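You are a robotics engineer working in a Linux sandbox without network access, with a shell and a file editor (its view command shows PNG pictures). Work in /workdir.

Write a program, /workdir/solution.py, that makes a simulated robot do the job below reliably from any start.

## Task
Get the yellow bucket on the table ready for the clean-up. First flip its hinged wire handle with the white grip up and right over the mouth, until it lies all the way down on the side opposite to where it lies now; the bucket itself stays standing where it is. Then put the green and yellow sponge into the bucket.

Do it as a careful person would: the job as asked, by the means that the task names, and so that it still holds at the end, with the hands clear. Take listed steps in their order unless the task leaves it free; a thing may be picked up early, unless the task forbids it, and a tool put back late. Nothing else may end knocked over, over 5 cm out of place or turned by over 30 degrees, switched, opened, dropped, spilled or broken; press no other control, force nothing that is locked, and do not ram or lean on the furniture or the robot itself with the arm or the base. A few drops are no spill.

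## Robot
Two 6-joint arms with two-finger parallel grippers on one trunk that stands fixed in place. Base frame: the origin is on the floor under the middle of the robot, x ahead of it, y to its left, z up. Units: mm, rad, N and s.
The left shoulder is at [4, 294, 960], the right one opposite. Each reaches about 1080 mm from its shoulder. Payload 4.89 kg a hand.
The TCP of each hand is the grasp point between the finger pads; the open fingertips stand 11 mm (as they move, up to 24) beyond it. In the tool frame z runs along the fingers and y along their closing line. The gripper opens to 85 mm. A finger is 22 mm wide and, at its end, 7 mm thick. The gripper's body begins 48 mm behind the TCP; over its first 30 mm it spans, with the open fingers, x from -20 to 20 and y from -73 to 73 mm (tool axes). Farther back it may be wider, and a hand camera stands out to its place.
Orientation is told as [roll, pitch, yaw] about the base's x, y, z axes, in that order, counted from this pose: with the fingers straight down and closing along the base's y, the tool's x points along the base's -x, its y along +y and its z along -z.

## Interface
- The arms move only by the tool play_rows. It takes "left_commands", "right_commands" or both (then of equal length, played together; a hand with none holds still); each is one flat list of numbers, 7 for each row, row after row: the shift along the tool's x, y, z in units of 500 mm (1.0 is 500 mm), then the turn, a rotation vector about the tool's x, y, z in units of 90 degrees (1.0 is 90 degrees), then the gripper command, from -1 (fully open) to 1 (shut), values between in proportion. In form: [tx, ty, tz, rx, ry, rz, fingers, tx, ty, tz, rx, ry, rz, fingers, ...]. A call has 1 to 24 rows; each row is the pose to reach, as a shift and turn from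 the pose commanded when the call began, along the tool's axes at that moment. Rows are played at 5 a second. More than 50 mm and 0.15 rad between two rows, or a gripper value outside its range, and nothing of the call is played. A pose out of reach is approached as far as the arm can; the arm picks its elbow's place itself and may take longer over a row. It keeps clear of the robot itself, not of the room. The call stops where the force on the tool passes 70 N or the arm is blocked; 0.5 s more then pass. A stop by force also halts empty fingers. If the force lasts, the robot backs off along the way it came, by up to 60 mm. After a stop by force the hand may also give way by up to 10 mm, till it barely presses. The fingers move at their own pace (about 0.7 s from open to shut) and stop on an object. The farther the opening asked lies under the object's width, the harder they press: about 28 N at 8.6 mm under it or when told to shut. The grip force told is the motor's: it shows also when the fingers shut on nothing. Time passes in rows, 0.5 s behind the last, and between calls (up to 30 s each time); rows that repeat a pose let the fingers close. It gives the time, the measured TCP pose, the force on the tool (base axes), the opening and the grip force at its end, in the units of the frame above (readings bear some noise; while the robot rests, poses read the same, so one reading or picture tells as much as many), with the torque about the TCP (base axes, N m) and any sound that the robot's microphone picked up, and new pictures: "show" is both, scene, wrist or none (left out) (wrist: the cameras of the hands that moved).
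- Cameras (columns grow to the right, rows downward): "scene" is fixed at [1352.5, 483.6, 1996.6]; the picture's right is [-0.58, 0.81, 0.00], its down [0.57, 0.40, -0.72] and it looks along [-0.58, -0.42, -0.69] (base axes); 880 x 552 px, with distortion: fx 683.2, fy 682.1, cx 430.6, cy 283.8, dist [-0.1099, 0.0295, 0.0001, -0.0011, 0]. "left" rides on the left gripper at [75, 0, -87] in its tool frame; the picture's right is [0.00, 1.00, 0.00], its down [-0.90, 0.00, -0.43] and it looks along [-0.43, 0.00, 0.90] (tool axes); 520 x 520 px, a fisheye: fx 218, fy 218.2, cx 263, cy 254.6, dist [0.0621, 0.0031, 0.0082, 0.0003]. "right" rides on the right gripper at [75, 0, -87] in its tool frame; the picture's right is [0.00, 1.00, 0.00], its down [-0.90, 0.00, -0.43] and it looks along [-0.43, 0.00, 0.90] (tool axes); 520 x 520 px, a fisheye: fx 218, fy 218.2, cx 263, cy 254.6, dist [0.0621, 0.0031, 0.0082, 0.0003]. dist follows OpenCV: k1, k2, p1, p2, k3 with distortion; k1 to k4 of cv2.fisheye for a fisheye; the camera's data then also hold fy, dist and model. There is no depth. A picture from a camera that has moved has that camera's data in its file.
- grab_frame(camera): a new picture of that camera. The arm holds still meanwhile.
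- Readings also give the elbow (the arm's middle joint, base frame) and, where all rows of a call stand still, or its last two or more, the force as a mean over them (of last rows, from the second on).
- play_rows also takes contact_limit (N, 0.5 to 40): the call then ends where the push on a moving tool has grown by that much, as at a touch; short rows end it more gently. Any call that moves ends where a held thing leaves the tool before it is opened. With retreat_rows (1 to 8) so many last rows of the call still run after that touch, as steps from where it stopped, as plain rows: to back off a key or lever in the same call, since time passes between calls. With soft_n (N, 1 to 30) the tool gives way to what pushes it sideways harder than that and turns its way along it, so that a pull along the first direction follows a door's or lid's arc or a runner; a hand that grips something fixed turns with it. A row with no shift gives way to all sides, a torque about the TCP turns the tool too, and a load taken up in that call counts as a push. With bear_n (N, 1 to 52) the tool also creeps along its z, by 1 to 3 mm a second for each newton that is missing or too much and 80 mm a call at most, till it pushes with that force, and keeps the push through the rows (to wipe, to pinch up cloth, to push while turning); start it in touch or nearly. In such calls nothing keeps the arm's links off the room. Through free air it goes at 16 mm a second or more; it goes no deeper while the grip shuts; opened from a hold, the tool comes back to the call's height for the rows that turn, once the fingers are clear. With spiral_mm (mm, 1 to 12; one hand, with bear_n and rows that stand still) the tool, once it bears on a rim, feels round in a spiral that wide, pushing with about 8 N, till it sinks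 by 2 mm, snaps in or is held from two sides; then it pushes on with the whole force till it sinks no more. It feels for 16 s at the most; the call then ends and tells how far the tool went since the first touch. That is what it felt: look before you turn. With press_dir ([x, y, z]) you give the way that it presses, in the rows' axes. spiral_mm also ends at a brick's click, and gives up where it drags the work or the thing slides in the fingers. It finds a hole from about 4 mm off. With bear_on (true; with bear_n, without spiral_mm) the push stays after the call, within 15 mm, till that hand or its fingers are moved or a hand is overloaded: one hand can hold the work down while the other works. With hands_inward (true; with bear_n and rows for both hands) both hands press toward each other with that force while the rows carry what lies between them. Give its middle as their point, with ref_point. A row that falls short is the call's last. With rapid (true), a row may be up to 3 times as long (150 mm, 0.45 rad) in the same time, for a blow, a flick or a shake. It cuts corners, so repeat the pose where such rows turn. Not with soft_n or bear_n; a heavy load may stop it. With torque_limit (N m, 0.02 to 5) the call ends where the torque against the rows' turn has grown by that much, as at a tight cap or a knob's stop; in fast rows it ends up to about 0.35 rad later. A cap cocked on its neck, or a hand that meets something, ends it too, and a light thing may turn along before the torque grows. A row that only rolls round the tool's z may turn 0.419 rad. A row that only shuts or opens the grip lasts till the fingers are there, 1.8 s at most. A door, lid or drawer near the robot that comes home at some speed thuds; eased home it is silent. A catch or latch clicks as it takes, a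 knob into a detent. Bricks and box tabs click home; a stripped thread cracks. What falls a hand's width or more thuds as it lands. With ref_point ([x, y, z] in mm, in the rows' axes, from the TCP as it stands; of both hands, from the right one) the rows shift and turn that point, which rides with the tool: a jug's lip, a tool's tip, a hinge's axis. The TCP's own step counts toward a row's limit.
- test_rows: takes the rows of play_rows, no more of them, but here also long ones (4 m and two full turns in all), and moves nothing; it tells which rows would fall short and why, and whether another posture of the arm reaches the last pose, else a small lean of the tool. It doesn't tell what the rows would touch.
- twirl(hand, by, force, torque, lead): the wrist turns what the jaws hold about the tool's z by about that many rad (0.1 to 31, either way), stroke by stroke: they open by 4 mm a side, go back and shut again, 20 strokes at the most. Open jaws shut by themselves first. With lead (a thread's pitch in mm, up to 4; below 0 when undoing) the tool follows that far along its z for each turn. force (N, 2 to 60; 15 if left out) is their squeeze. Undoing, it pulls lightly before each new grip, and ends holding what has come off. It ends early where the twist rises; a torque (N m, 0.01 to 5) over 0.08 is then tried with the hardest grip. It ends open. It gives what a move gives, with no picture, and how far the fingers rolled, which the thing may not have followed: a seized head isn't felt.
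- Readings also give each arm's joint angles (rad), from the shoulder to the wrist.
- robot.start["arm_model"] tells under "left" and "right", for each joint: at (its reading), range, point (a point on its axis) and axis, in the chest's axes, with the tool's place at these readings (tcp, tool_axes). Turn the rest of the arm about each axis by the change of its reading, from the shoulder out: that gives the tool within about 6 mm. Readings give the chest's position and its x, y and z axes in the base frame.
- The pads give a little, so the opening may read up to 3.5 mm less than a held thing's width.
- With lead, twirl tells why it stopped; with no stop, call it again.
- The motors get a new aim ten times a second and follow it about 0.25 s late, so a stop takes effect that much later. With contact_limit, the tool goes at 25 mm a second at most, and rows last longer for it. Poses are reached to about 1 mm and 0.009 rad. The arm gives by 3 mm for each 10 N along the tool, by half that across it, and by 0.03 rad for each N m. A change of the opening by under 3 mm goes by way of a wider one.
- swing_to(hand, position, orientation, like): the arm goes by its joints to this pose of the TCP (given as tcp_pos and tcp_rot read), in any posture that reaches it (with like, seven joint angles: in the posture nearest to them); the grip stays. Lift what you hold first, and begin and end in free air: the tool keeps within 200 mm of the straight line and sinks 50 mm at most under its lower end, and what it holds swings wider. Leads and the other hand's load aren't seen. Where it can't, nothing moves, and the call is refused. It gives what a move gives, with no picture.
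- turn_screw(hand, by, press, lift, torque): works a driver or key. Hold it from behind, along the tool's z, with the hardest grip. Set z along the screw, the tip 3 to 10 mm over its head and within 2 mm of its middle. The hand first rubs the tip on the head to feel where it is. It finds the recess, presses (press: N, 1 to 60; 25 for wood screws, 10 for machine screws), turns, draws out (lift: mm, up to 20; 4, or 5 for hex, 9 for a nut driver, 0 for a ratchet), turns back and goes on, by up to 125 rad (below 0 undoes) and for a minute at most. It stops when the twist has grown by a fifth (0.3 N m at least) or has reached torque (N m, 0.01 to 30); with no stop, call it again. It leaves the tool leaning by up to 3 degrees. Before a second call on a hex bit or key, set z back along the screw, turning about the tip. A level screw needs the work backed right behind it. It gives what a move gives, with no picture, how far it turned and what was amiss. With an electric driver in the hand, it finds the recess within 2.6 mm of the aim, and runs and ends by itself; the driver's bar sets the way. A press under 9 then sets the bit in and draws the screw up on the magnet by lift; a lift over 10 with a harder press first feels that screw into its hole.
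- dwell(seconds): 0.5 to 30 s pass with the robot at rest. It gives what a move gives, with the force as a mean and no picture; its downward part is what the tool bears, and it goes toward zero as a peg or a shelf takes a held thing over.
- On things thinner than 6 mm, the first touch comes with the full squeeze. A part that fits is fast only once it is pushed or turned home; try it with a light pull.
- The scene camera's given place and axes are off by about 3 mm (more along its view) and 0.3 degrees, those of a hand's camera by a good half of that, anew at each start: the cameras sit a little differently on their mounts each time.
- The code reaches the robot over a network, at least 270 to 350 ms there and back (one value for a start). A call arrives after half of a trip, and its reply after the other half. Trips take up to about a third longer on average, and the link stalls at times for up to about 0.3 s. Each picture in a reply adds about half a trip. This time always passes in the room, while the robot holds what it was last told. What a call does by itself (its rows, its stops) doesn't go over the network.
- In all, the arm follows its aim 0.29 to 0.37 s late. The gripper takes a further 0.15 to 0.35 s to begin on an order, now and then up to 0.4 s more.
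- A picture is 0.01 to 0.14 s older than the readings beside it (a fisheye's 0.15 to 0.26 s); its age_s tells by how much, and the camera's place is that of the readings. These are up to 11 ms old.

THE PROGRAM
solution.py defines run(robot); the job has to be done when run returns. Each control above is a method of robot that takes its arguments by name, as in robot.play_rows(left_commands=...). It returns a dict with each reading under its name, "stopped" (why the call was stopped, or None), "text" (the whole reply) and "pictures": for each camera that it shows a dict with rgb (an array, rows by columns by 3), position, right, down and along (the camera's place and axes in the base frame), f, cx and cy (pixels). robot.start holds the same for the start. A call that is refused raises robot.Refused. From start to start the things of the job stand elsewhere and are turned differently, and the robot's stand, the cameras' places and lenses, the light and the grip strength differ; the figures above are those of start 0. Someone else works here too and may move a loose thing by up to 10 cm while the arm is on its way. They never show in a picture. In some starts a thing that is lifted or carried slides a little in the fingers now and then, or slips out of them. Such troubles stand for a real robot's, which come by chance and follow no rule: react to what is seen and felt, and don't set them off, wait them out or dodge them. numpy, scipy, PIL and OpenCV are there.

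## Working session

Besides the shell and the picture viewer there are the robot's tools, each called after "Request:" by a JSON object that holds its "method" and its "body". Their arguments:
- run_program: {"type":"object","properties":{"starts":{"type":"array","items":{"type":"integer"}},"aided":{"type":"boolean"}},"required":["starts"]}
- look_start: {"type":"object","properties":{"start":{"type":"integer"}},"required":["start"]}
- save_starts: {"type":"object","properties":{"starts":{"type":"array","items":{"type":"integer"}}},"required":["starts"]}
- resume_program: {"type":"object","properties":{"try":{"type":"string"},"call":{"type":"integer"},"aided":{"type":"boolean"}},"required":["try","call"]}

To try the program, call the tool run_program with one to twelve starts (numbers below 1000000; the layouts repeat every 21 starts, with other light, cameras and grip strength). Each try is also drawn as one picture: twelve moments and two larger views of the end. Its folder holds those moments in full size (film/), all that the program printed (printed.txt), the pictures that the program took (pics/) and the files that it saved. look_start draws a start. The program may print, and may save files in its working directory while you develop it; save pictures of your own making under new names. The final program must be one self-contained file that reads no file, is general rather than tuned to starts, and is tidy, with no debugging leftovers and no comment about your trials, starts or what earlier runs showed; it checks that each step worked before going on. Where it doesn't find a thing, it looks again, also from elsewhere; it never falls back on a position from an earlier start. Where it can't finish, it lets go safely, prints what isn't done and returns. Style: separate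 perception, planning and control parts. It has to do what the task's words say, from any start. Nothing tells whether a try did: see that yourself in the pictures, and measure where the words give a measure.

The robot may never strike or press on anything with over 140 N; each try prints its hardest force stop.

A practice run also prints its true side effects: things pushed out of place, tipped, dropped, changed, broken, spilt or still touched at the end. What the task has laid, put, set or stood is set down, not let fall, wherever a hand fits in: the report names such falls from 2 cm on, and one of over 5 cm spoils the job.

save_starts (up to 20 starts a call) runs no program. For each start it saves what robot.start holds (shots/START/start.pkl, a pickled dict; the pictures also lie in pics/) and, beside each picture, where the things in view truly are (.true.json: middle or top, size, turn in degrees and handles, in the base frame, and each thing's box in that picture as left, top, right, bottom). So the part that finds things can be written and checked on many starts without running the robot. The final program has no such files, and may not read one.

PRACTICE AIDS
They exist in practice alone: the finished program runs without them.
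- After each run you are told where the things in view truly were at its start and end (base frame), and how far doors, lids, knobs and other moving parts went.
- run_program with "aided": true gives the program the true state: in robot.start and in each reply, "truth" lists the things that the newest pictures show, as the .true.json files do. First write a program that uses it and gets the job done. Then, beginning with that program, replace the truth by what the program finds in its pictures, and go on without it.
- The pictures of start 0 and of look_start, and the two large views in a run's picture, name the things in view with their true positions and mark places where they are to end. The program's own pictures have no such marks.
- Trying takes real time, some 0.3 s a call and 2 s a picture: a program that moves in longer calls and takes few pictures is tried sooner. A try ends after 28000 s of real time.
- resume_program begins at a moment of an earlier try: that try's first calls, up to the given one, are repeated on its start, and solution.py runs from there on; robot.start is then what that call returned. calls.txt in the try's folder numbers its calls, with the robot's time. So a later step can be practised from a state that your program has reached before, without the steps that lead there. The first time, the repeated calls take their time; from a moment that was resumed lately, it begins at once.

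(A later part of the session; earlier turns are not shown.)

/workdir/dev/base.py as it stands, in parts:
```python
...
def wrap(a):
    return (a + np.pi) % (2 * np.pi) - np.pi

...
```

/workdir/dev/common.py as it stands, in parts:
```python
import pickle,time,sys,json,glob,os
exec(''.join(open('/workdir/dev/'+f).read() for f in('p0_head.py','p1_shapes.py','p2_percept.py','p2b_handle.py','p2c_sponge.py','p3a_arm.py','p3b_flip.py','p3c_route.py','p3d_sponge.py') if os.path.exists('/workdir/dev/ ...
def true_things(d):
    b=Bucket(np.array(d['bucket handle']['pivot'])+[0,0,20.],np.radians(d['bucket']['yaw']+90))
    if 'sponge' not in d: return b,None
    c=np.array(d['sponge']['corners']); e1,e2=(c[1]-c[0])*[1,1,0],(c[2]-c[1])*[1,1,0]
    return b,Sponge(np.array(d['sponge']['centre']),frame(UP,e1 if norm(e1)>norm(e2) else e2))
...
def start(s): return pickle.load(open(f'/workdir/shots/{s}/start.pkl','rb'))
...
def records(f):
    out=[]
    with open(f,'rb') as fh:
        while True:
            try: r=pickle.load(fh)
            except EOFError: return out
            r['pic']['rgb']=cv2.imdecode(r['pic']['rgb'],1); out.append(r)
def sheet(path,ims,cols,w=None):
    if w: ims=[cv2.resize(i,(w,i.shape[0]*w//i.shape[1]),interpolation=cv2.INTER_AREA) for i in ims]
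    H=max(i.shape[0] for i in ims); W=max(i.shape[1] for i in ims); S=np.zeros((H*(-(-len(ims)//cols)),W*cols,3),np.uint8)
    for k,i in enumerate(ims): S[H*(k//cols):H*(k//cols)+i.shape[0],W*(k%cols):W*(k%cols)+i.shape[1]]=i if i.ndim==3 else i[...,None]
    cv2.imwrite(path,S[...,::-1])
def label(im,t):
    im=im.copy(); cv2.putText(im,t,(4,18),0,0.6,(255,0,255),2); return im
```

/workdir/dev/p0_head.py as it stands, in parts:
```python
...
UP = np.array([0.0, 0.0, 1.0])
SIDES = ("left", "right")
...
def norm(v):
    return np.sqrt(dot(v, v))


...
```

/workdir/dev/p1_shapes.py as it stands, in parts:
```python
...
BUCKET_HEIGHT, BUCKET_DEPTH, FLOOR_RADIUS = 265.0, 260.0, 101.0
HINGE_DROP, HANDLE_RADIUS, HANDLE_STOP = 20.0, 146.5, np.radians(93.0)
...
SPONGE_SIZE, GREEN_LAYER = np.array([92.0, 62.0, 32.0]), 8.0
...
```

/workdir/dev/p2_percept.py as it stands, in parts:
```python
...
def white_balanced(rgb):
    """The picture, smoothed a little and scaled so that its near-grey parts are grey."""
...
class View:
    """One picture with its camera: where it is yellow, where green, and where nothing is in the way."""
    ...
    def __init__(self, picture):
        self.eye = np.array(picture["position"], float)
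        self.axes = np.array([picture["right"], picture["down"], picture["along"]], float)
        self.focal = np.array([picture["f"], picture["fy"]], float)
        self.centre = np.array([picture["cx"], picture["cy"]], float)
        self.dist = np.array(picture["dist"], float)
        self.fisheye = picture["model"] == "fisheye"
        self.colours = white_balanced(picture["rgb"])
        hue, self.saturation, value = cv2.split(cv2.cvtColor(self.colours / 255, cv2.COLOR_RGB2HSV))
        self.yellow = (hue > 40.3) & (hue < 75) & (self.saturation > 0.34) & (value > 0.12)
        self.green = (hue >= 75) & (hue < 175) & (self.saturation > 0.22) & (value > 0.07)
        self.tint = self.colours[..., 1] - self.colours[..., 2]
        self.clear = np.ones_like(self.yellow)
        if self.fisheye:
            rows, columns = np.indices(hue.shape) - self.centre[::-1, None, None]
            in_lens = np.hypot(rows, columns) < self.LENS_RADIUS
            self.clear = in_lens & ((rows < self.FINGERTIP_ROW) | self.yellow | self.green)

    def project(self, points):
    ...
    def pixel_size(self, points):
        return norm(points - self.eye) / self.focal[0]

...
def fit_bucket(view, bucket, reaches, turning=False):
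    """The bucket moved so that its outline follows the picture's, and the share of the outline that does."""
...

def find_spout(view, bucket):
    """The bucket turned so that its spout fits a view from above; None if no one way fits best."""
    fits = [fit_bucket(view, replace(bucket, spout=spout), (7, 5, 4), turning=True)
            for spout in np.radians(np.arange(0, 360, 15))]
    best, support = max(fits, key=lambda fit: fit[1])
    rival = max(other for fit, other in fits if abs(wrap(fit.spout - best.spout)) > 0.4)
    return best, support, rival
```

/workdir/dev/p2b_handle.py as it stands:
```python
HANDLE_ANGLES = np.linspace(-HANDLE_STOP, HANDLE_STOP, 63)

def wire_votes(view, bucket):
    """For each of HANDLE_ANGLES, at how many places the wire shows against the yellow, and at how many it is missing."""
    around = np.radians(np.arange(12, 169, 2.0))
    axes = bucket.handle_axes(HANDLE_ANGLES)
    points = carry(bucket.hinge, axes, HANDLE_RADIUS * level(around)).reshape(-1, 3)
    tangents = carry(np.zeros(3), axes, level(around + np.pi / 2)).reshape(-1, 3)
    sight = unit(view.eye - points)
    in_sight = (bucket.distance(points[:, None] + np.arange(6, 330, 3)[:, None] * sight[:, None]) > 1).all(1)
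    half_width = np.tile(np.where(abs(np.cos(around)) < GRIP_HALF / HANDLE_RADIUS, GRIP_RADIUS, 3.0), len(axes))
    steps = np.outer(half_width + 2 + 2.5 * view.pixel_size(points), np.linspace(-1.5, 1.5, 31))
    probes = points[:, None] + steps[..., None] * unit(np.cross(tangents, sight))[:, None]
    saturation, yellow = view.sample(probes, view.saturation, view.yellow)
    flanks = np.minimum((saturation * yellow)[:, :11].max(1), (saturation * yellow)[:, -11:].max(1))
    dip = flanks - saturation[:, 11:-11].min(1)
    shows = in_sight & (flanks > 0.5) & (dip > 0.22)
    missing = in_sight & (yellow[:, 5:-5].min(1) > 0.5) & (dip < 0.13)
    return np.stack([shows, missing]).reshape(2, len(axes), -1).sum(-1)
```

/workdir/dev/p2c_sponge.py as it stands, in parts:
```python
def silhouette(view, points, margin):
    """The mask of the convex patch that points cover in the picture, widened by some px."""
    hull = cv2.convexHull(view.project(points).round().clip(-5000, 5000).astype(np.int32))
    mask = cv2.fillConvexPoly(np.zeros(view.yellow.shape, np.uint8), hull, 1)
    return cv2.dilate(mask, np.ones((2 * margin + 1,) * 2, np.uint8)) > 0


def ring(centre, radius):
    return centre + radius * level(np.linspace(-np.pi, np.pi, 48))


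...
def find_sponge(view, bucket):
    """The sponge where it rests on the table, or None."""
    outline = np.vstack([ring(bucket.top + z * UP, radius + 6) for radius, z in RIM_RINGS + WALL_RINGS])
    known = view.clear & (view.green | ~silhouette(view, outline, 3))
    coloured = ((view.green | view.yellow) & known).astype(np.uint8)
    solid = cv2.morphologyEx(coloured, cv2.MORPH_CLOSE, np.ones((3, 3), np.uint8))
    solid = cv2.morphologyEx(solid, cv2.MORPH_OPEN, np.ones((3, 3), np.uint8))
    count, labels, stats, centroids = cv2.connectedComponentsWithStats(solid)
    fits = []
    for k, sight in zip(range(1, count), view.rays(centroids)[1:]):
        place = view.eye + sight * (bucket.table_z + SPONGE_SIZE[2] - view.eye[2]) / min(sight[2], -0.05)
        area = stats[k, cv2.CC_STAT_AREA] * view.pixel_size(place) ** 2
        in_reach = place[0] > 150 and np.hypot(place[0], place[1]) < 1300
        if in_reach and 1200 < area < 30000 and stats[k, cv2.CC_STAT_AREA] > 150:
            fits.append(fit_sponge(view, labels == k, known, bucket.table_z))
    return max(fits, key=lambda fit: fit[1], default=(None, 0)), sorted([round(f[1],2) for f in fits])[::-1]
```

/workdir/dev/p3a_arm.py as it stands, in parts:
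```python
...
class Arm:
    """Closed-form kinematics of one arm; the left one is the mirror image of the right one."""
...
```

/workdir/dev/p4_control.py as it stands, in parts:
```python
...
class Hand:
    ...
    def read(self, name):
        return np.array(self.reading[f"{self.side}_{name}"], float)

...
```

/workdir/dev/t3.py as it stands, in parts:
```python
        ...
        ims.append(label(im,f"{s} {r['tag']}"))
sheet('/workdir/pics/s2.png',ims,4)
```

```bash
cd /workdir/dev; cat t_sp.py t_route.py; python - <<'E'
exec(open('/workdir/dev/common.py').read())
S=start(0)
np.set_printoptions(precision=2)
for s in SIDES:
    A=Arm(S,s); print(A.low,A.high,np.array(S['arm_model'][s]['range']).T)
print(S.keys())
E
time python t_sp.py
```

```text
exec(open('/workdir/dev/common.py').read())
st=start(6); arms=[Arm(st,s) for s in SIDES]
for s in map(int,sys.argv[1:]) if sys.argv[1:] else range(21):
    b,sp=layout(s); t=time.time()
    P=plan_picks(arms,sp,b,np.radians([45,35,25]))
    for p in P:
        w=plan_standing(p,sp.middle,b)
        if w: break
    s2=p.load.moved(*w); P2=plan_picks(arms,s2,b,[0])
    out=[]
    for A in arms:
        pp=[x for x in P2 if x.arm is A]
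        l=plan_lowering(A,pp[0].load,b) if pp else None
        if l:
            Pz,R=l.poses[-1]; q=A.solve(Pz,R)[0]; m,r=A.balls(q)
            out.append('%s h %2d z %.0f pitch %2.0f roll %4.0f link %2.0f c %.1f+%.1f'%(A.side[0],l.height,Pz[2],np.degrees(np.arccos(-R[2,2])),np.degrees(q[5]),(b.distance(m)-r).min(),pp[0].cost,l.cost))
    print(s,'%.0fs'%(time.time()-t),len(P),p.arm.side[0],'lean %.0f c %.1f'%(np.degrees(np.arccos(-p.axes[2,2])),p.cost),'|',' | '.join(out))
exec(open('/workdir/dev/common.py').read())
np.set_printoptions(precision=2,suppress=True,linewidth=170)
def records(f):
    out=[]
    with open(f,'rb') as fh:
        while True:
            try: r=pickle.load(fh)
            except EOFError: return out
            r['pic']['rgb']=cv2.imdecode(r['pic']['rgb'],1); out.append(r)
st=start(6); arms={k:Arm(st,k) for k in SIDES}
for s in (23,26):
    r=records(f'/workdir/data/a{s}.pkl')[-1]; b,_=true_things(r['truth']); A=arms[r['side']]; o=arms['left' if r['side']=='right' else 'right']
    q0=A.solve(*r['pose'])[0]; s0=start(s%21)
    home=lambda a:np.r_[-0.7,a.solve(np.array(s0[a.side+'_tcp_pos']),np.diag([-1.,1,-1]))[0][1:]]
    ar=Surroundings(b,-HANDLE_STOP,body_balls(o,home(o),85))
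    print(s,A.side,q0,home(A),r['pose'][0],r['pose'][1][:,2]); print(travel_room(A,np.array([q0,home(A)]),85,ar), travel_room(A,q0,77,ar))
    for g in (85,77): 
        w=plan_route(A,q0,home(A),g,ar); print(g,w and len(w))
    p,R=r['pose']
    for up,back in [(60, 0), (140, 0), (120, 100), (250, 50), (250, 200), (400, 100), (400, 300)]:
        q,re=A.solve(p+up*UP-back*level(bearing(p-A.base)),R)
        print(up,back,re.round(),q,travel_room(A,joint_line(A,q0,q,15),85,ar).min(0),travel_room(A,joint_line(A,q,home(A),15),85,ar).min(0))
r=records('/workdir/data/a27.pkl')[-1]; A=arms[r['side']]
for dz in (0,-40,-80):
    q=A.solve(r['pose'][0]+dz*UP,r['pose'][1])[0]; print(q,A.freedom(q),*A.chain(q)[:6])
[-2.97 -1.66  -inf -1.15  0.25 -3.05] [2.97 1.95 2.86 4.76 2.57 3.05] [[-2.97 -1.66  0.    0.03 -1.15 -2.97 -3.05]
 [ 2.97  1.95  0.    2.86  4.76  2.97  3.05]]
[-2.97 -1.66  -inf -1.15  0.25 -3.05] [2.97 1.95 2.86 4.76 2.57 3.05] [[-2.97 -1.66  0.    0.03 -1.15 -2.97 -3.05]
 [ 2.97  1.95  0.    2.86  4.76  2.97  3.05]]
dict_keys(['stopped', 'text', 'clock', 'left_tcp_pos', 'left_tcp_rot', 'left_force', 'left_torque', 'left_finger_gap', 'left_finger_force', 'left_joint angles', 'left_elbow', 'right_tcp_pos', 'right_tcp_rot', 'right_force', 'right_torque', 'right_finger_gap', 'right_finger_force', 'right_joint angles', 'right_elbow', 'chest position', 'chest axes', 'pictures', 'arm_model'])
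0 4s 11 r lean 35 c 2.3 | l h  0 z 882 pitch  6 roll -161 link 16 c 0.9+5.9 | r h  0 z 882 pitch  6 roll  159 link 32 c 0.9+0.4
1 4s 9 l lean 45 c 2.0 | l h 28 z 913 pitch 24 roll -161 link 12 c 0.9+16.9 | r h  0 z 879 pitch  0 roll  119 link 22 c 0.9+0.8
2 5s 6 l lean 45 c 2.8 | l h 11 z 896 pitch 18 roll -161 link  9 c 0.9+10.9 | r h  0 z 879 pitch  0 roll  118 link 23 c 0.9+0.5
3 4s 6 r lean 45 c 2.0 | l h  0 z 882 pitch  6 roll -161 link 15 c 0.9+3.7 | r h  0 z 879 pitch  0 roll  119 link 22 c 0.9+0.6
4 2s 9 l lean 35 c 2.5 | l h  0 z 879 pitch  0 roll  160 link 22 c 0.9+1.9
5 4s 10 l lean 45 c 2.5 | l h  0 z 882 pitch  6 roll -161 link 15 c 0.9+3.3 | r h  0 z 881 pitch  6 roll   -1 link 26 c 0.9+0.5
6 4s 6 r lean 35 c 2.4 | l h  0 z 882 pitch  6 roll  159 link 32 c 0.9+0.4 | r h  0 z 882 pitch  6 roll  159 link 32 c 0.9+0.4
7 4s 12 r lean 45 c 2.5 | l h 165 z 1036 pitch 48 roll    0 link 122 c 0.9+48.0 | r h  0 z 882 pitch  6 roll  159 link 31 c 0.9+0.4
8 4s 12 r lean 45 c 2.4 | l h 40 z 925 pitch 24 roll -161 link 30 c 0.9+19.4 | r h  0 z 882 pitch  6 roll  159 link 30 c 0.9+0.4
9 4s 12 l lean 45 c 2.5 | l h 130 z 1012 pitch 30 roll    0 link 124 c 0.9+36.1 | r h  0 z 882 pitch  6 roll -161 link 15 c 0.9+2.0
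10 4s 12 r lean 45 c 2.4 | l h 11 z 896 pitch 18 roll -161 link  9 c 0.9+12.2 | r h  0 z 879 pitch  0 roll  160 link 22 c 0.9+0.6
11 4s 9 l lean 45 c 2.0 | l h 165 z 1036 pitch 48 roll    0 link 126 c 0.9+48.3 | r h  0 z 884 pitch 12 roll -161 link  8 c 2.2+7.5
12 4s 6 r lean 45 c 2.2 | l h  0 z 882 pitch  6 roll  159 link 32 c 0.9+0.4 | r h  0 z 882 pitch  6 roll  159 link 32 c 0.9+0.4
13 4s 9 l lean 35 c 2.2 | l h  0 z 884 pitch 12 roll -161 link  9 c 0.9+6.5 | r h  0 z 882 pitch  6 roll  159 link 32 c 1.0+0.4
14 3s 12 r lean 45 c 2.3 | l h 165 z 1040 pitch 42 roll    0 link 143 c 0.9+47.4 | r h  0 z 879 pitch  0 roll  119 link 22 c 0.9+1.1
15 3s 12 l lean 45 c 2.1 | r h  5 z 889 pitch 12 roll -161 link 14 c 0.9+10.2
16 3s 4 r lean 35 c 2.2 | l h 40 z 925 pitch 24 roll -161 link 28 c 0.9+18.6 | r h  0 z 879 pitch  0 roll  119 link 22 c 0.9+1.3
17 2s 3 l lean 45 c 3.2 | l h  0 z 879 pitch  0 roll  160 link 22 c 0.9+0.6
18 4s 6 l lean 45 c 2.2 | l h  0 z 884 pitch 12 roll -161 link  8 c 0.9+6.7 | r h  0 z 882 pitch  6 roll -161 link 15 c 0.9+2.8
19 3s 9 l lean 45 c 2.3 | l h  0 z 879 pitch  0 roll  119 link 22 c 0.9+0.7 | r h  0 z 882 pitch  6 roll  159 link 31 c 0.9+0.5
20 3s 9 l lean 35 c 2.2 | l h 11 z 896 pitch 18 roll -161 link  9 c 0.9+12.5 | r h  0 z 879 pitch  0 roll  119 link 22 c 0.9+1.4
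real	1m15.356s
user	1m12.560s
sys	0m0.287s
```

```bash
cd /workdir/dev; cat > t5.py <<'E'
exec(open('/workdir/dev/common.py').read())
ims=[]
for s in (22,24,25,28,30,31,32,33,34,35,37,38):
    R=records(f'/workdir/data/a{s}.pkl')
    for r in R[-2:]:
        b,_=true_things(r['truth']); v=View(r['pic'])
        c=v.project(b.top-260*UP).astype(int); K=2
        x0,y0=max(c[0]-60,0),max(c[1]-60,0)
        im=r['pic']['rgb'][y0:y0+120,x0:x0+120]; sat=v.saturation[y0:y0+120,x0:x0+120]; g=v.green[y0:y0+120,x0:x0+120]
        m=np.repeat((sat*255).astype(np.uint8)[...,None],3,-1); m[g]=(0,255,0)
        ims.append(label(cv2.resize(np.hstack([im,m]),None,fx=K,fy=K,interpolation=cv2.INTER_NEAREST),f"{s} {r['tag']} {g.sum()}"))
sheet('/workdir/pics/s2.png',ims,4)
E
python t5.py
```

```text
(no output)
```

View /workdir/pics/s2.png

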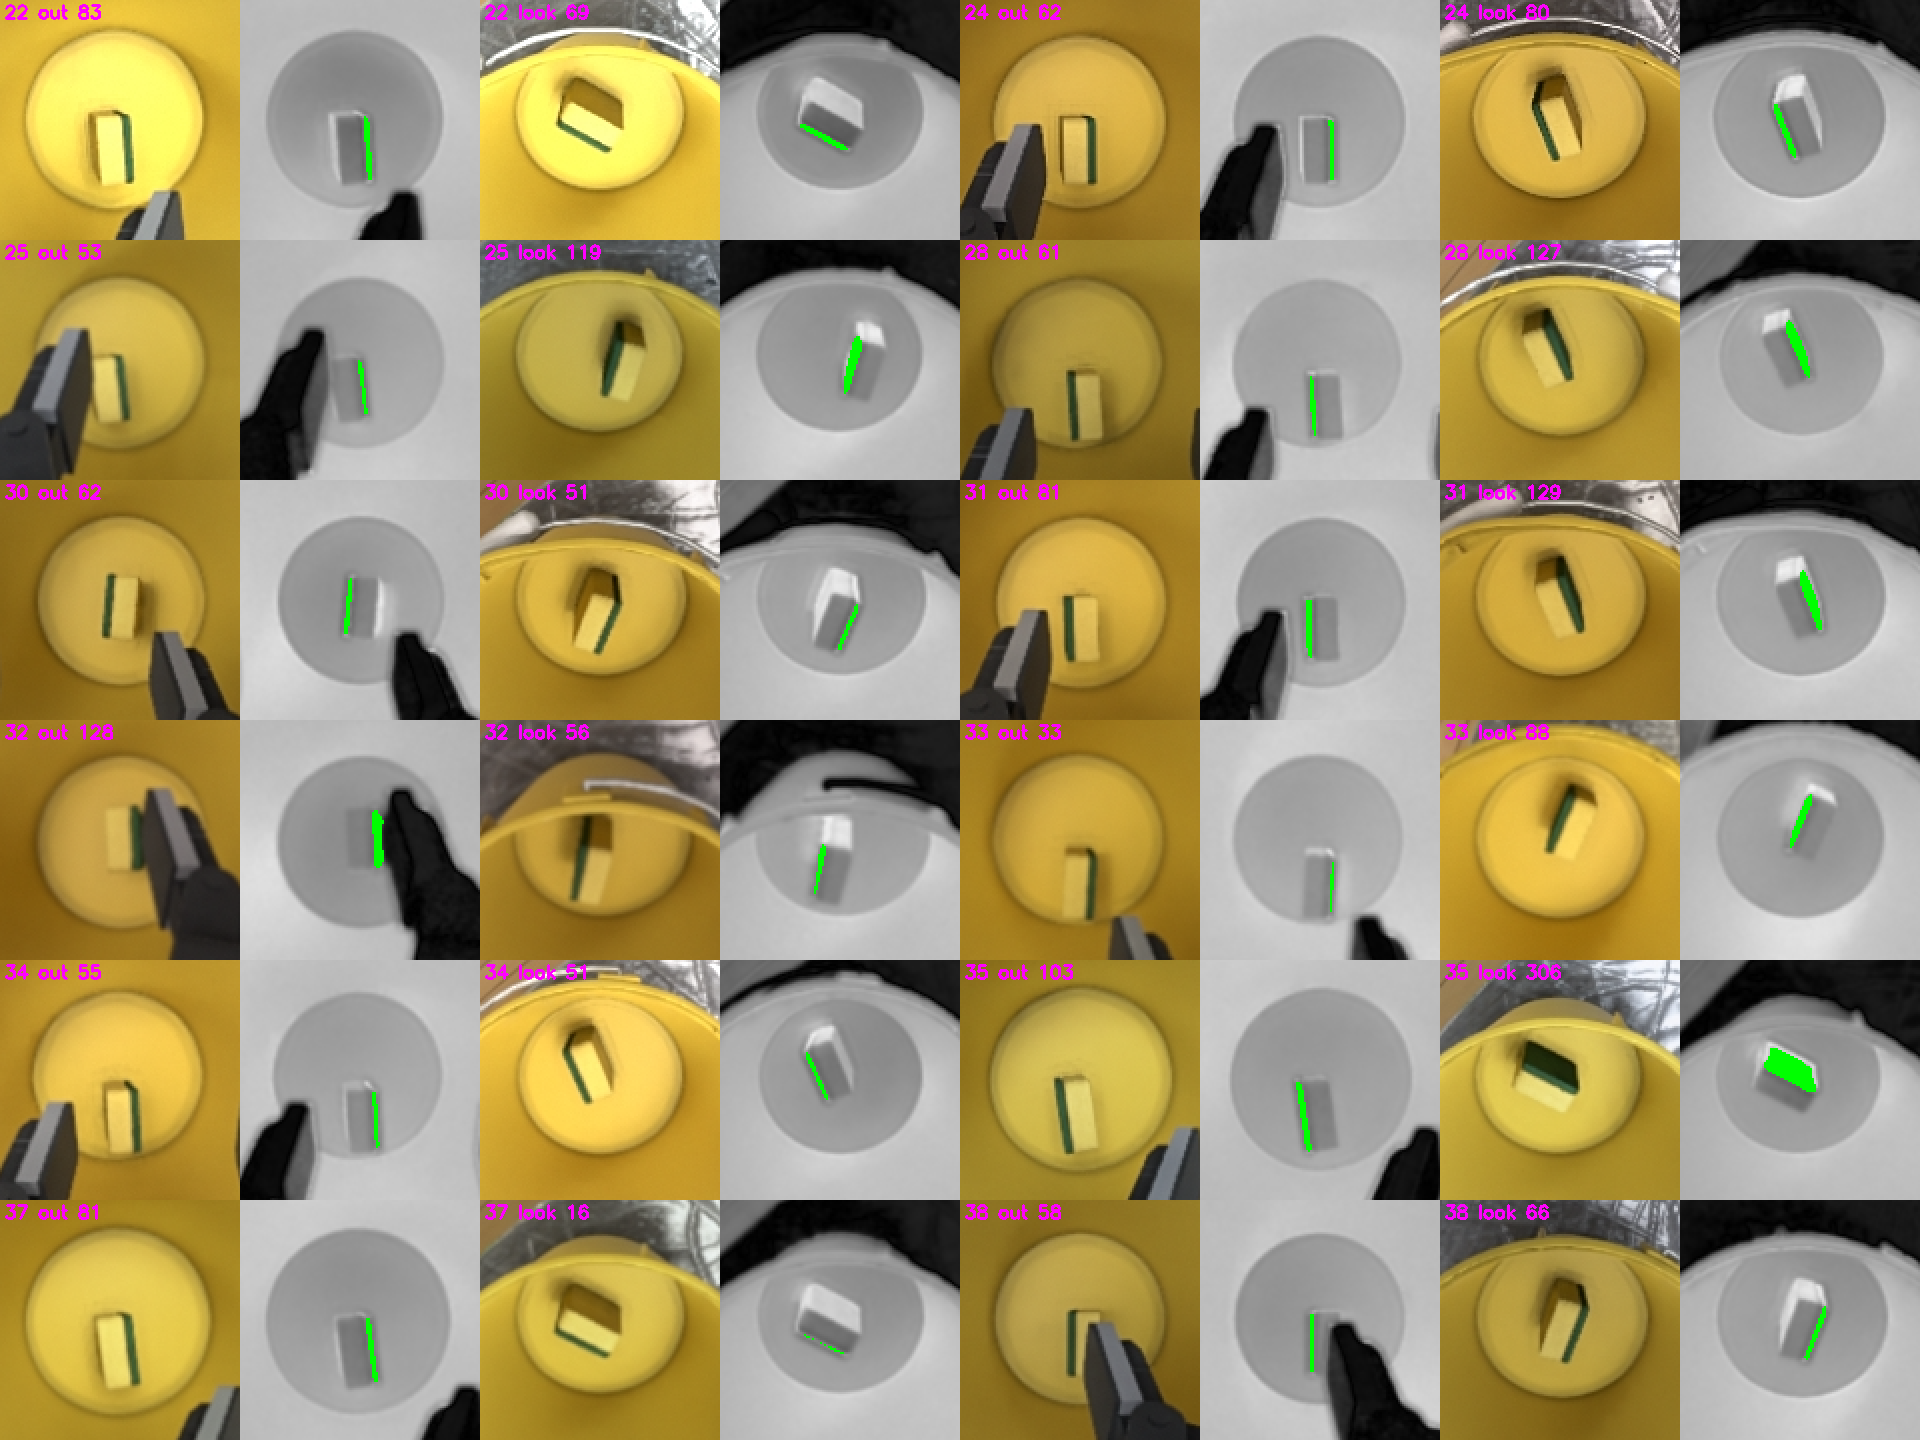

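```bash
cd /workdir/dev; python - <<'E'
s=open('p2_percept.py').read()
s=s.replace('''        hue, self.saturation, value = cv2.split(cv2.cvtColor(self.colours / 255, cv2.COLOR_RGB2HSV))
        self.yellow = (hue > 40.3) & (hue < 75) & (self.saturation > 0.34) & (value > 0.12)
        self.green = (hue >= 75) & (hue < 175) & (self.saturation > 0.22) & (value > 0.07)
        self.tint = self.colours[..., 1] - self.colours[..., 2]
''','''        self.hue, self.saturation, value = cv2.split(cv2.cvtColor(colours / 255, cv2.COLOR_RGB2HSV))
        self.yellow = (self.hue > 40.3) & (self.hue < 75) & (self.saturation > 0.34) & (value > 0.12)
        self.green = (self.hue >= 75) & (self.hue < 175) & (self.saturation > 0.22) & (value > 0.07)
        self.tint = colours[..., 1] - colours[..., 2]
''').replace("self.colours = white_balanced","colours = white_balanced").replace("np.indices(hue.shape)","np.indices(value.shape)")
a=s.index('def find_spout')
s=s[:a]+'''def find_spout(view, bucket):
    """The bucket turned so that its spout fits a view from above; None if no one way fits best."""
    fits = [fit_bucket(view, replace(bucket, spout=spout), (7, 5, 4), turning=True)
            for spout in np.radians(np.arange(0, 360, 15))]
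    best, support = max(fits, key=lambda fit: fit[1])
    rival = max(other for fit, other in fits if abs(wrap(fit.spout - best.spout)) > 0.4)
    return best if support > max(0.65, rival + 0.04) else None


def stands_still(view, bucket):
    """Whether a close view shows the bucket where it is thought to be."""
    fit, support = fit_bucket(view, bucket, (8, 5, 4))
    return support > 0.55 and norm(fit.top - bucket.top) < 9
'''
open('p2_percept.py','w').write(s)

s=open('p2b_handle.py').read()
s=s.replace('''def wire_votes(view, bucket):
    """For each of HANDLE_ANGLES, at how many places the wire shows against the yellow, and at how many it is missing."""
''','''def wire_votes(view, bucket):
    """For each of HANDLE_ANGLES, the places where the wire shows against yellow less those where it is missing."""
    bucket, support = fit_bucket(view, bucket, (10, 6, 4))
    if support < 0.55:
        return np.zeros(len(HANDLE_ANGLES))
''')
s=s.replace('''    return np.stack([shows, missing]).reshape(2, len(axes), -1).sum(-1)
''','''    return (shows.astype(int) - missing).reshape(len(axes), -1).sum(1)


def handle_angle(votes):
    """The handle's angle by these votes, or None if they are too few to tell."""
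    best = votes.argmax()
    if votes[best] < 10:
        return None
    stop = np.sign(HANDLE_ANGLES[best]) * HANDLE_STOP
    lies_down = abs(HANDLE_ANGLES[best] - stop) < 0.12 and np.interp(stop, HANDLE_ANGLES, votes) > 0.6 * votes[best]
    return stop if lies_down else HANDLE_ANGLES[best]
''')
open('p2b_handle.py','w').write(s)

s=open('p2c_sponge.py').read()
s=s.replace('''    return max(fits, key=lambda fit: fit[1], default=(None, 0)), sorted([round(f[1],2) for f in fits])[::-1]
''','''    sponge, score = max(fits, key=lambda fit: fit[1], default=(None, 0))
    return sponge if score > 0.75 else None


def sponge_in_bucket(view, bucket):
    """Whether the sponge's green shows through the bucket's mouth."""
    mouth = silhouette(view, ring(bucket.top, FLOOR_RADIUS + 15), 0)
    if not (mouth & view.yellow).any():
        return False
    greener = (view.hue > np.median(view.hue[mouth & view.yellow]) + 14) & (view.yellow | view.green)
    pixel = view.pixel_size(bucket.top - BUCKET_DEPTH * UP)
    return np.count_nonzero(greener & mouth) * pixel ** 2
''')
open('p2c_sponge.py','w').write(s)
E
cat > t6.py <<'E'
exec(open('/workdir/dev/common.py').read())
for f in sorted(glob.glob('/workdir/data/a*.pkl')):
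    out=[]
    for r in records(f):
        if r['tag'] in ('look','out','scene','scene_left','left','standoff','hover','hover2','back','over'):
            b,_=true_things(r['truth']); v=View(r['pic'])
            out.append('%s %.0f'%(r['tag'],sponge_in_bucket(v,b))+('' if r['tag'] not in('over','look','out') else ' (%.1f %.2f)'%((lambda e,su:(norm(e.top-b.top),su))(*fit_bucket(v,b,(8,5,4))))))
    print(f[-7:-4],', '.join(out))
E
python t6.py
```

```text
a22 look 0 (5.2 0.89), standoff 0, left 0, scene_left 0, look 14015 (5.0 0.87), scene 0, hover 0, back 0, hover2 0, over 7564 (5.6 0.87), out 1009 (5.3 0.91), look 9710 (4.7 0.89)
a23 look 0 (3.9 0.90), standoff 0, left 0, scene_left 0
a24 look 0 (4.9 0.91), standoff 0, left 0, scene_left 0, look 0 (5.0 0.91), scene 0, hover 0, back 0, hover2 0, over 9627 (6.0 0.98), out 718 (6.4 0.97), look 875 (4.8 0.91)
a25 look 0 (2.5 0.91), standoff 0, left 0, scene_left 0, look 0 (3.2 0.90), scene 0, hover 0, back 0, hover2 0, over 8961 (3.9 0.97), out 646 (3.6 0.97), look 1193 (2.9 0.90)
a26 look 0 (2.7 0.91), standoff 493, left 565, scene_left 0
a27 look 0 (1.2 0.95), standoff 0, left 0, scene_left 0, look 0 (1.7 0.95), scene 0, hover 0
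a28 look 0 (1.3 0.95), standoff 0, left 0, scene_left 0, look 0 (1.1 0.95), scene 0, hover 0, back 0, hover2 0, over 8997 (3.0 0.97), out 659 (3.1 0.97), look 1220 (0.9 0.95)
a29 look 0 (1.9 0.91), standoff 0, left 0, scene_left 0, look 0 (1.6 0.91), scene 0, hover 0, back 0, hover2 0, over 8434 (2.9 0.98), out 554 (2.5 0.98), look 1012 (1.6 0.90)
a30 look 0 (3.5 0.89), standoff 0, left 0, scene_left 0, look 0 (5.2 0.81), scene 0, hover 0, back 0, hover2 0, over 7699 (1.6 0.96), out 672 (1.7 0.95), look 685 (4.8 0.78)
a31 look 0 (2.0 0.92), standoff 0, left 0, scene_left 0, look 0 (2.3 0.90), scene 0, hover 0, back 0, hover2 0, over 8641 (1.3 0.98), out 757 (1.2 0.98), look 1205 (2.1 0.92)
a32 look 0 (4.2 0.85), standoff 0, left 25, scene_left 0, look 0 (3.6 0.85), scene 0, hover 0, back 0, hover2 0, over 9457 (3.3 0.92), out 923 (3.7 0.92), look 732 (3.2 0.84)
a33 look 0 (2.1 0.96), standoff 0, left 0, scene_left 0, look 0 (1.6 0.95), scene 0, hover 0, back 0, hover2 0, over 8746 (3.5 0.97), out 557 (3.5 0.95), look 946 (1.8 0.96)
a34 look 19938 (1.8 0.93), standoff 0, left 0, scene_left 0, look 0 (1.3 0.93), scene 0, hover 0, back 0, hover2 0, over 11296 (6.2 0.98), out 642 (5.9 0.96), look 781 (1.6 0.93)
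a35 look 0 (4.3 0.85), standoff 0, left 0, scene_left 0, look 0 (3.6 0.87), scene 0, hover 0, back 0, hover2 0, over 7861 (1.3 0.68), out 807 (2.4 0.96), look 2313 (3.5 0.90)
a37 look 0 (2.5 0.88), standoff 0, left 0, scene_left 0, look 0 (1.5 0.90), scene 0, hover 0, back 0, hover2 0, over 26 (8.0 0.50), out 741 (2.0 0.95), look 664 (1.2 0.90)
a38 look 0 (1.0 0.90), standoff 0, left 0, scene_left 0, look 0 (0.7 0.89), scene 0, hover 0, back 0, hover2 0, over 7824 (2.9 0.96), out 676 (3.0 0.98), look 749 (1.3 0.90)
a39 look 0 (2.9 0.87), standoff 0, left 0, scene_left 0, look 0 (3.1 0.80), scene 0, hover 0, back 0, hover2 0, over 11104 (1.2 0.94), out 66 (0.8 0.98), look 856 (3.0 0.80)
a40 look 34 (4.8 0.94), standoff 23, left 0, scene_left 0, look 0 (5.3 0.94), scene 0, hover 0, back 0, hover2 0, over 11478 (3.7 0.96), out 796 (3.7 0.96), look 2517 (5.2 0.93)
a41 look 147 (3.9 0.94), standoff 0, left 0, scene_left 0, look 0 (4.1 0.94), scene 0, hover 0, back 0, hover2 0, over 6659 (2.3 0.89), out 708 (2.1 0.93), look 708 (4.1 0.94)
```

```bash
cd /workdir/dev; cat > t7.py <<'E'
exec(open('/workdir/dev/common.py').read())
ims=[]
for s,tag,k in ((22,'look',1),(34,'look',0),(37,'over',0),(35,'over',0),(39,'out',0),(30,'look',2)):
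    r=[r for r in records(f'/workdir/data/a{s}.pkl') if r['tag']==tag][k]; v=View(r['pic'])
    m=(white_balanced(r['pic']['rgb'])*0.5).clip(0,255).astype(np.uint8); m[v.yellow]=(255,255,0); m[v.green]=(0,255,0)
    ims+= [label(r['pic']['rgb'],f'{s} {tag}'),m]
sheet('/workdir/pics/s2.png',ims,4,480)
E
python t7.py
```

```text
(no output)
```

View /workdir/pics/s2.png

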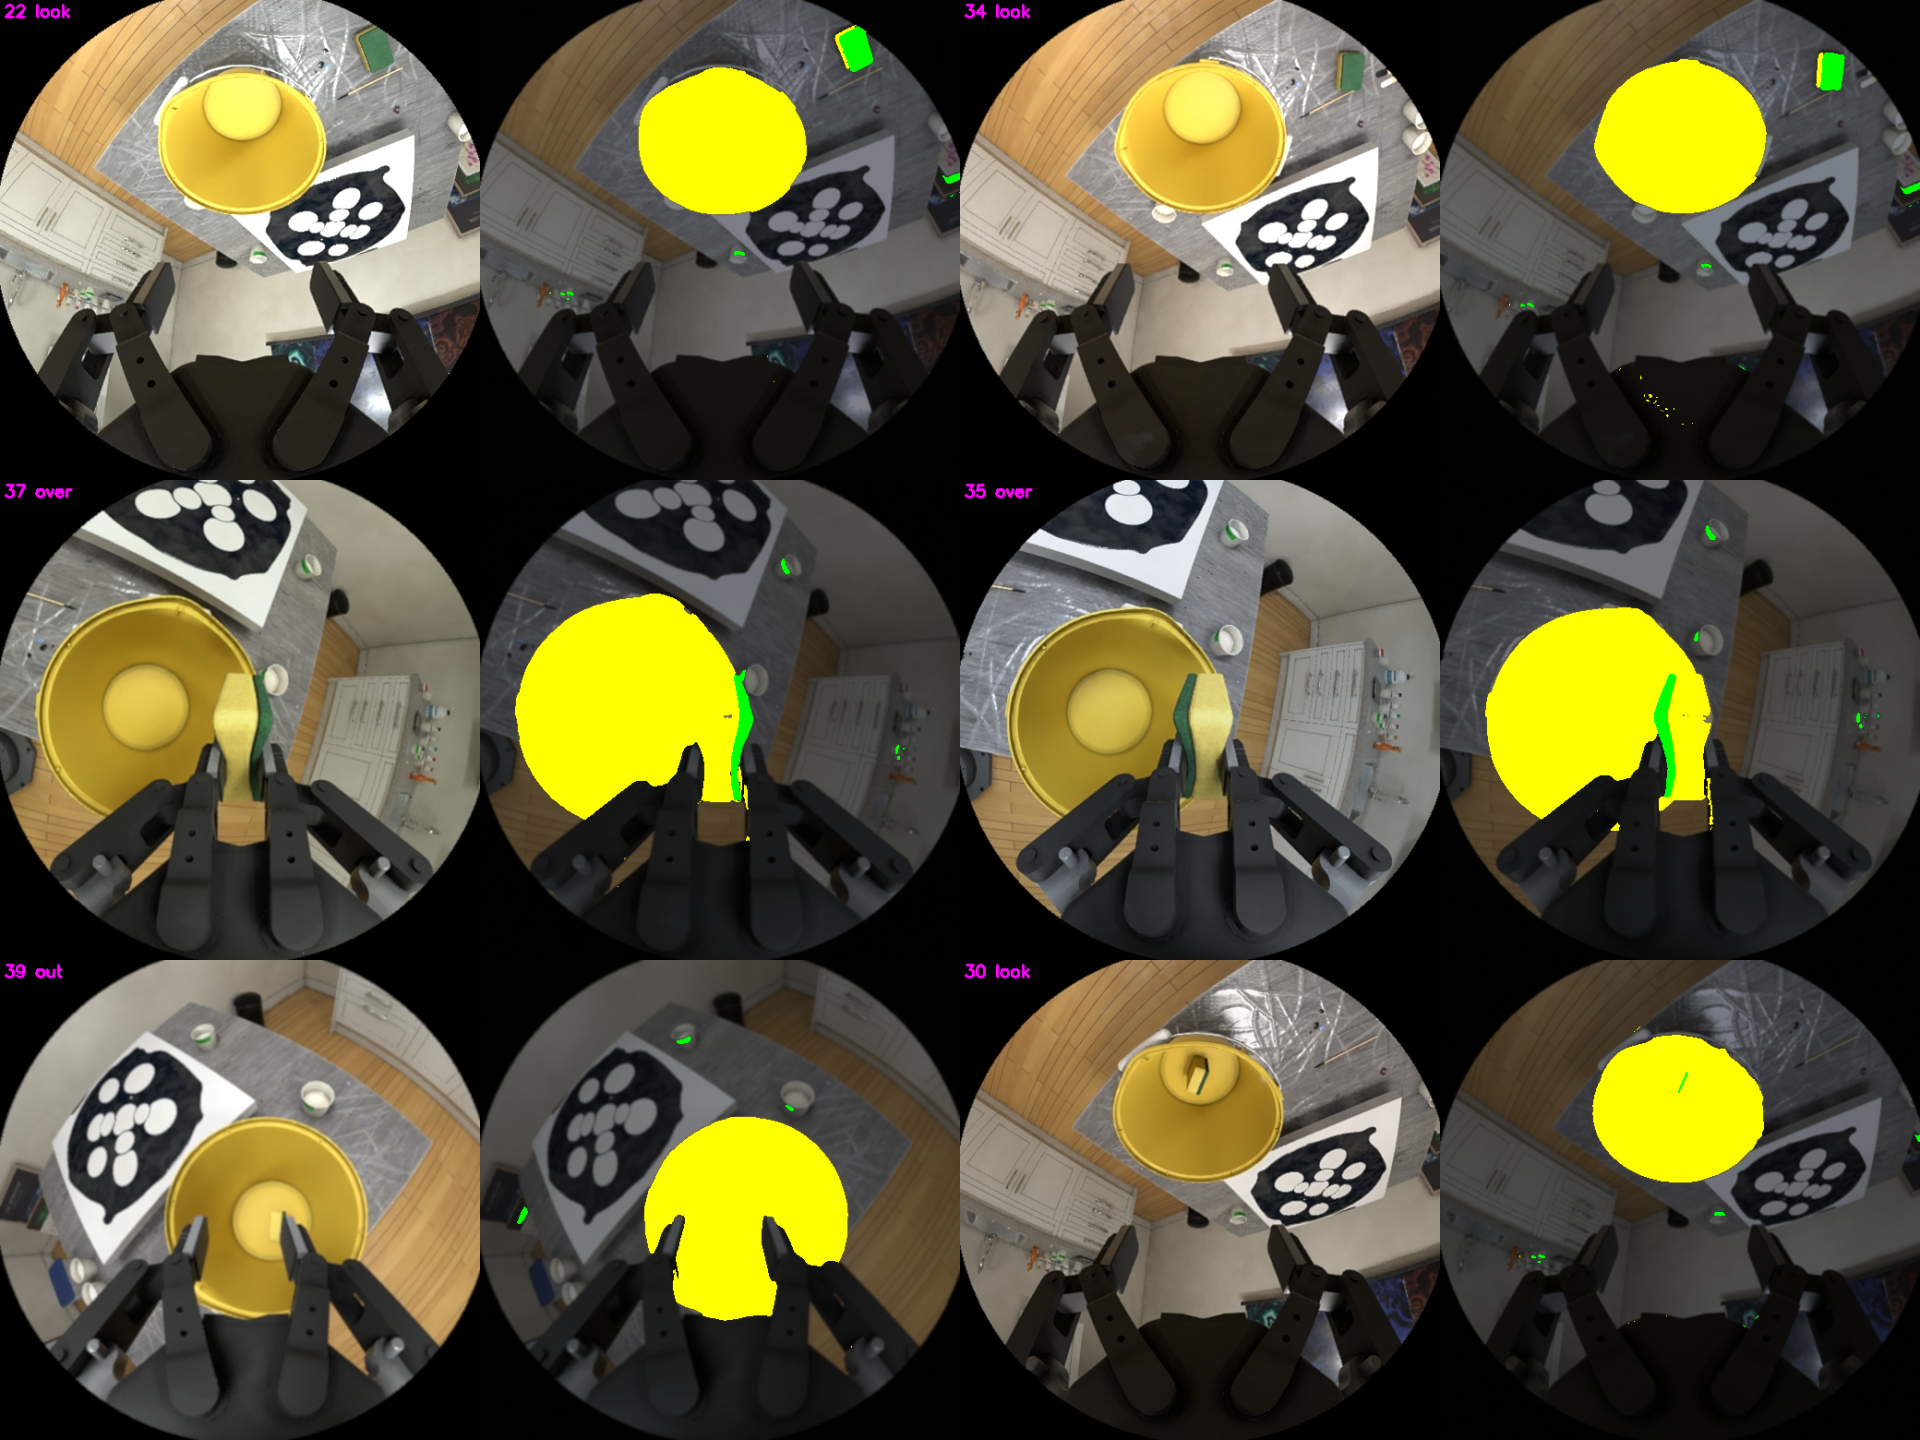

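```bash
cd /workdir/dev; python - <<'E'
s=open('p2_percept.py').read()
s=s.replace("self.saturation, value =","self.saturation, self.value =").replace("(value >","(self.value >").replace("np.indices(value.shape)","np.indices(self.hue.shape)")
s=s.replace('"""Whether a close view shows','"""Whether the view shows')
open('p2_percept.py','w').write(s)
s=open('p2c_sponge.py').read()
a=s.index('def sponge_in_bucket')
s=s[:a]+'''def sponge_in_bucket(view, bucket):
    """Whether the sponge's green shows through the bucket's mouth, down by its floor."""
    floor = bucket.top - BUCKET_DEPTH * UP
    low_part = np.vstack([ring(floor + z * UP, FLOOR_RADIUS) for z in (0, SPONGE_SIZE[0])])
    inside = silhouette(view, ring(bucket.top, FLOOR_RADIUS + 20), 0) & silhouette(view, low_part, 0)
    inside &= view.yellow | view.green
    if not (inside & view.yellow).any():
        return False
    hue, value = (np.median(image[inside & view.yellow]) for image in (view.hue, view.value))
    green = inside & (view.hue > hue + 14) & (view.value < 0.75 * value)
    return np.count_nonzero(green) * view.pixel_size(floor) ** 2
'''
open('p2c_sponge.py','w').write(s)
E
python t6.py | sed 's/ ([^)]*)//g'; sed -i 's/view.pixel_size(floor) \*\* 2$/view.pixel_size(floor) ** 2 > 220/' p2c_sponge.py
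```

```text
a22 look 0, standoff 0, left 0, scene_left 0, look 0, scene 0, hover 0, back 0, hover2 0, over 0, out 759, look 601
a23 look 0, standoff 0, left 0, scene_left 0
a24 look 0, standoff 0, left 0, scene_left 0, look 0, scene 0, hover 0, back 0, hover2 0, over 4187, out 690, look 786
a25 look 0, standoff 0, left 0, scene_left 0, look 0, scene 0, hover 0, back 0, hover2 0, over 3756, out 584, look 1179
a26 look 0, standoff 0, left 0, scene_left 0
a27 look 0, standoff 0, left 0, scene_left 0, look 0, scene 0, hover 0
a28 look 0, standoff 0, left 0, scene_left 0, look 0, scene 0, hover 0, back 0, hover2 0, over 6865, out 648, look 1192
a29 look 0, standoff 0, left 0, scene_left 0, look 0, scene 0, hover 0, back 0, hover2 0, over 5836, out 543, look 1005
a30 look 0, standoff 0, left 0, scene_left 0, look 0, scene 0, hover 0, back 0, hover2 0, over 3929, out 643, look 566
a31 look 0, standoff 0, left 0, scene_left 0, look 0, scene 0, hover 0, back 0, hover2 0, over 6979, out 734, look 1160
a32 look 0, standoff 0, left 0, scene_left 0, look 0, scene 0, hover 0, back 0, hover2 0, over 5771, out 907, look 713
a33 look 0, standoff 0, left 0, scene_left 0, look 0, scene 0, hover 0, back 0, hover2 0, over 5942, out 535, look 939
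a34 look 0, standoff 0, left 0, scene_left 0, look 0, scene 0, hover 0, back 0, hover2 0, over 5554, out 597, look 731
a35 look 0, standoff 0, left 0, scene_left 0, look 0, scene 0, hover 0, back 0, hover2 0, over 0, out 786, look 2552
a37 look 0, standoff 0, left 0, scene_left 0, look 0, scene 0, hover 0, back 0, hover2 0, over 0, out 711, look 469
a38 look 0, standoff 0, left 0, scene_left 0, look 0, scene 0, hover 0, back 0, hover2 0, over 432, out 671, look 711
a39 look 0, standoff 0, left 0, scene_left 0, look 0, scene 0, hover 0, back 0, hover2 0, over 6872, out 55, look 856
a40 look 0, standoff 0, left 0, scene_left 0, look 0, scene 0, hover 0, back 0, hover2 0, over 4226, out 628, look 665
a41 look 0, standoff 0, left 0, scene_left 0, look 0, scene 0, hover 0, back 0, hover2 0, over 0, out 692, look 645
```

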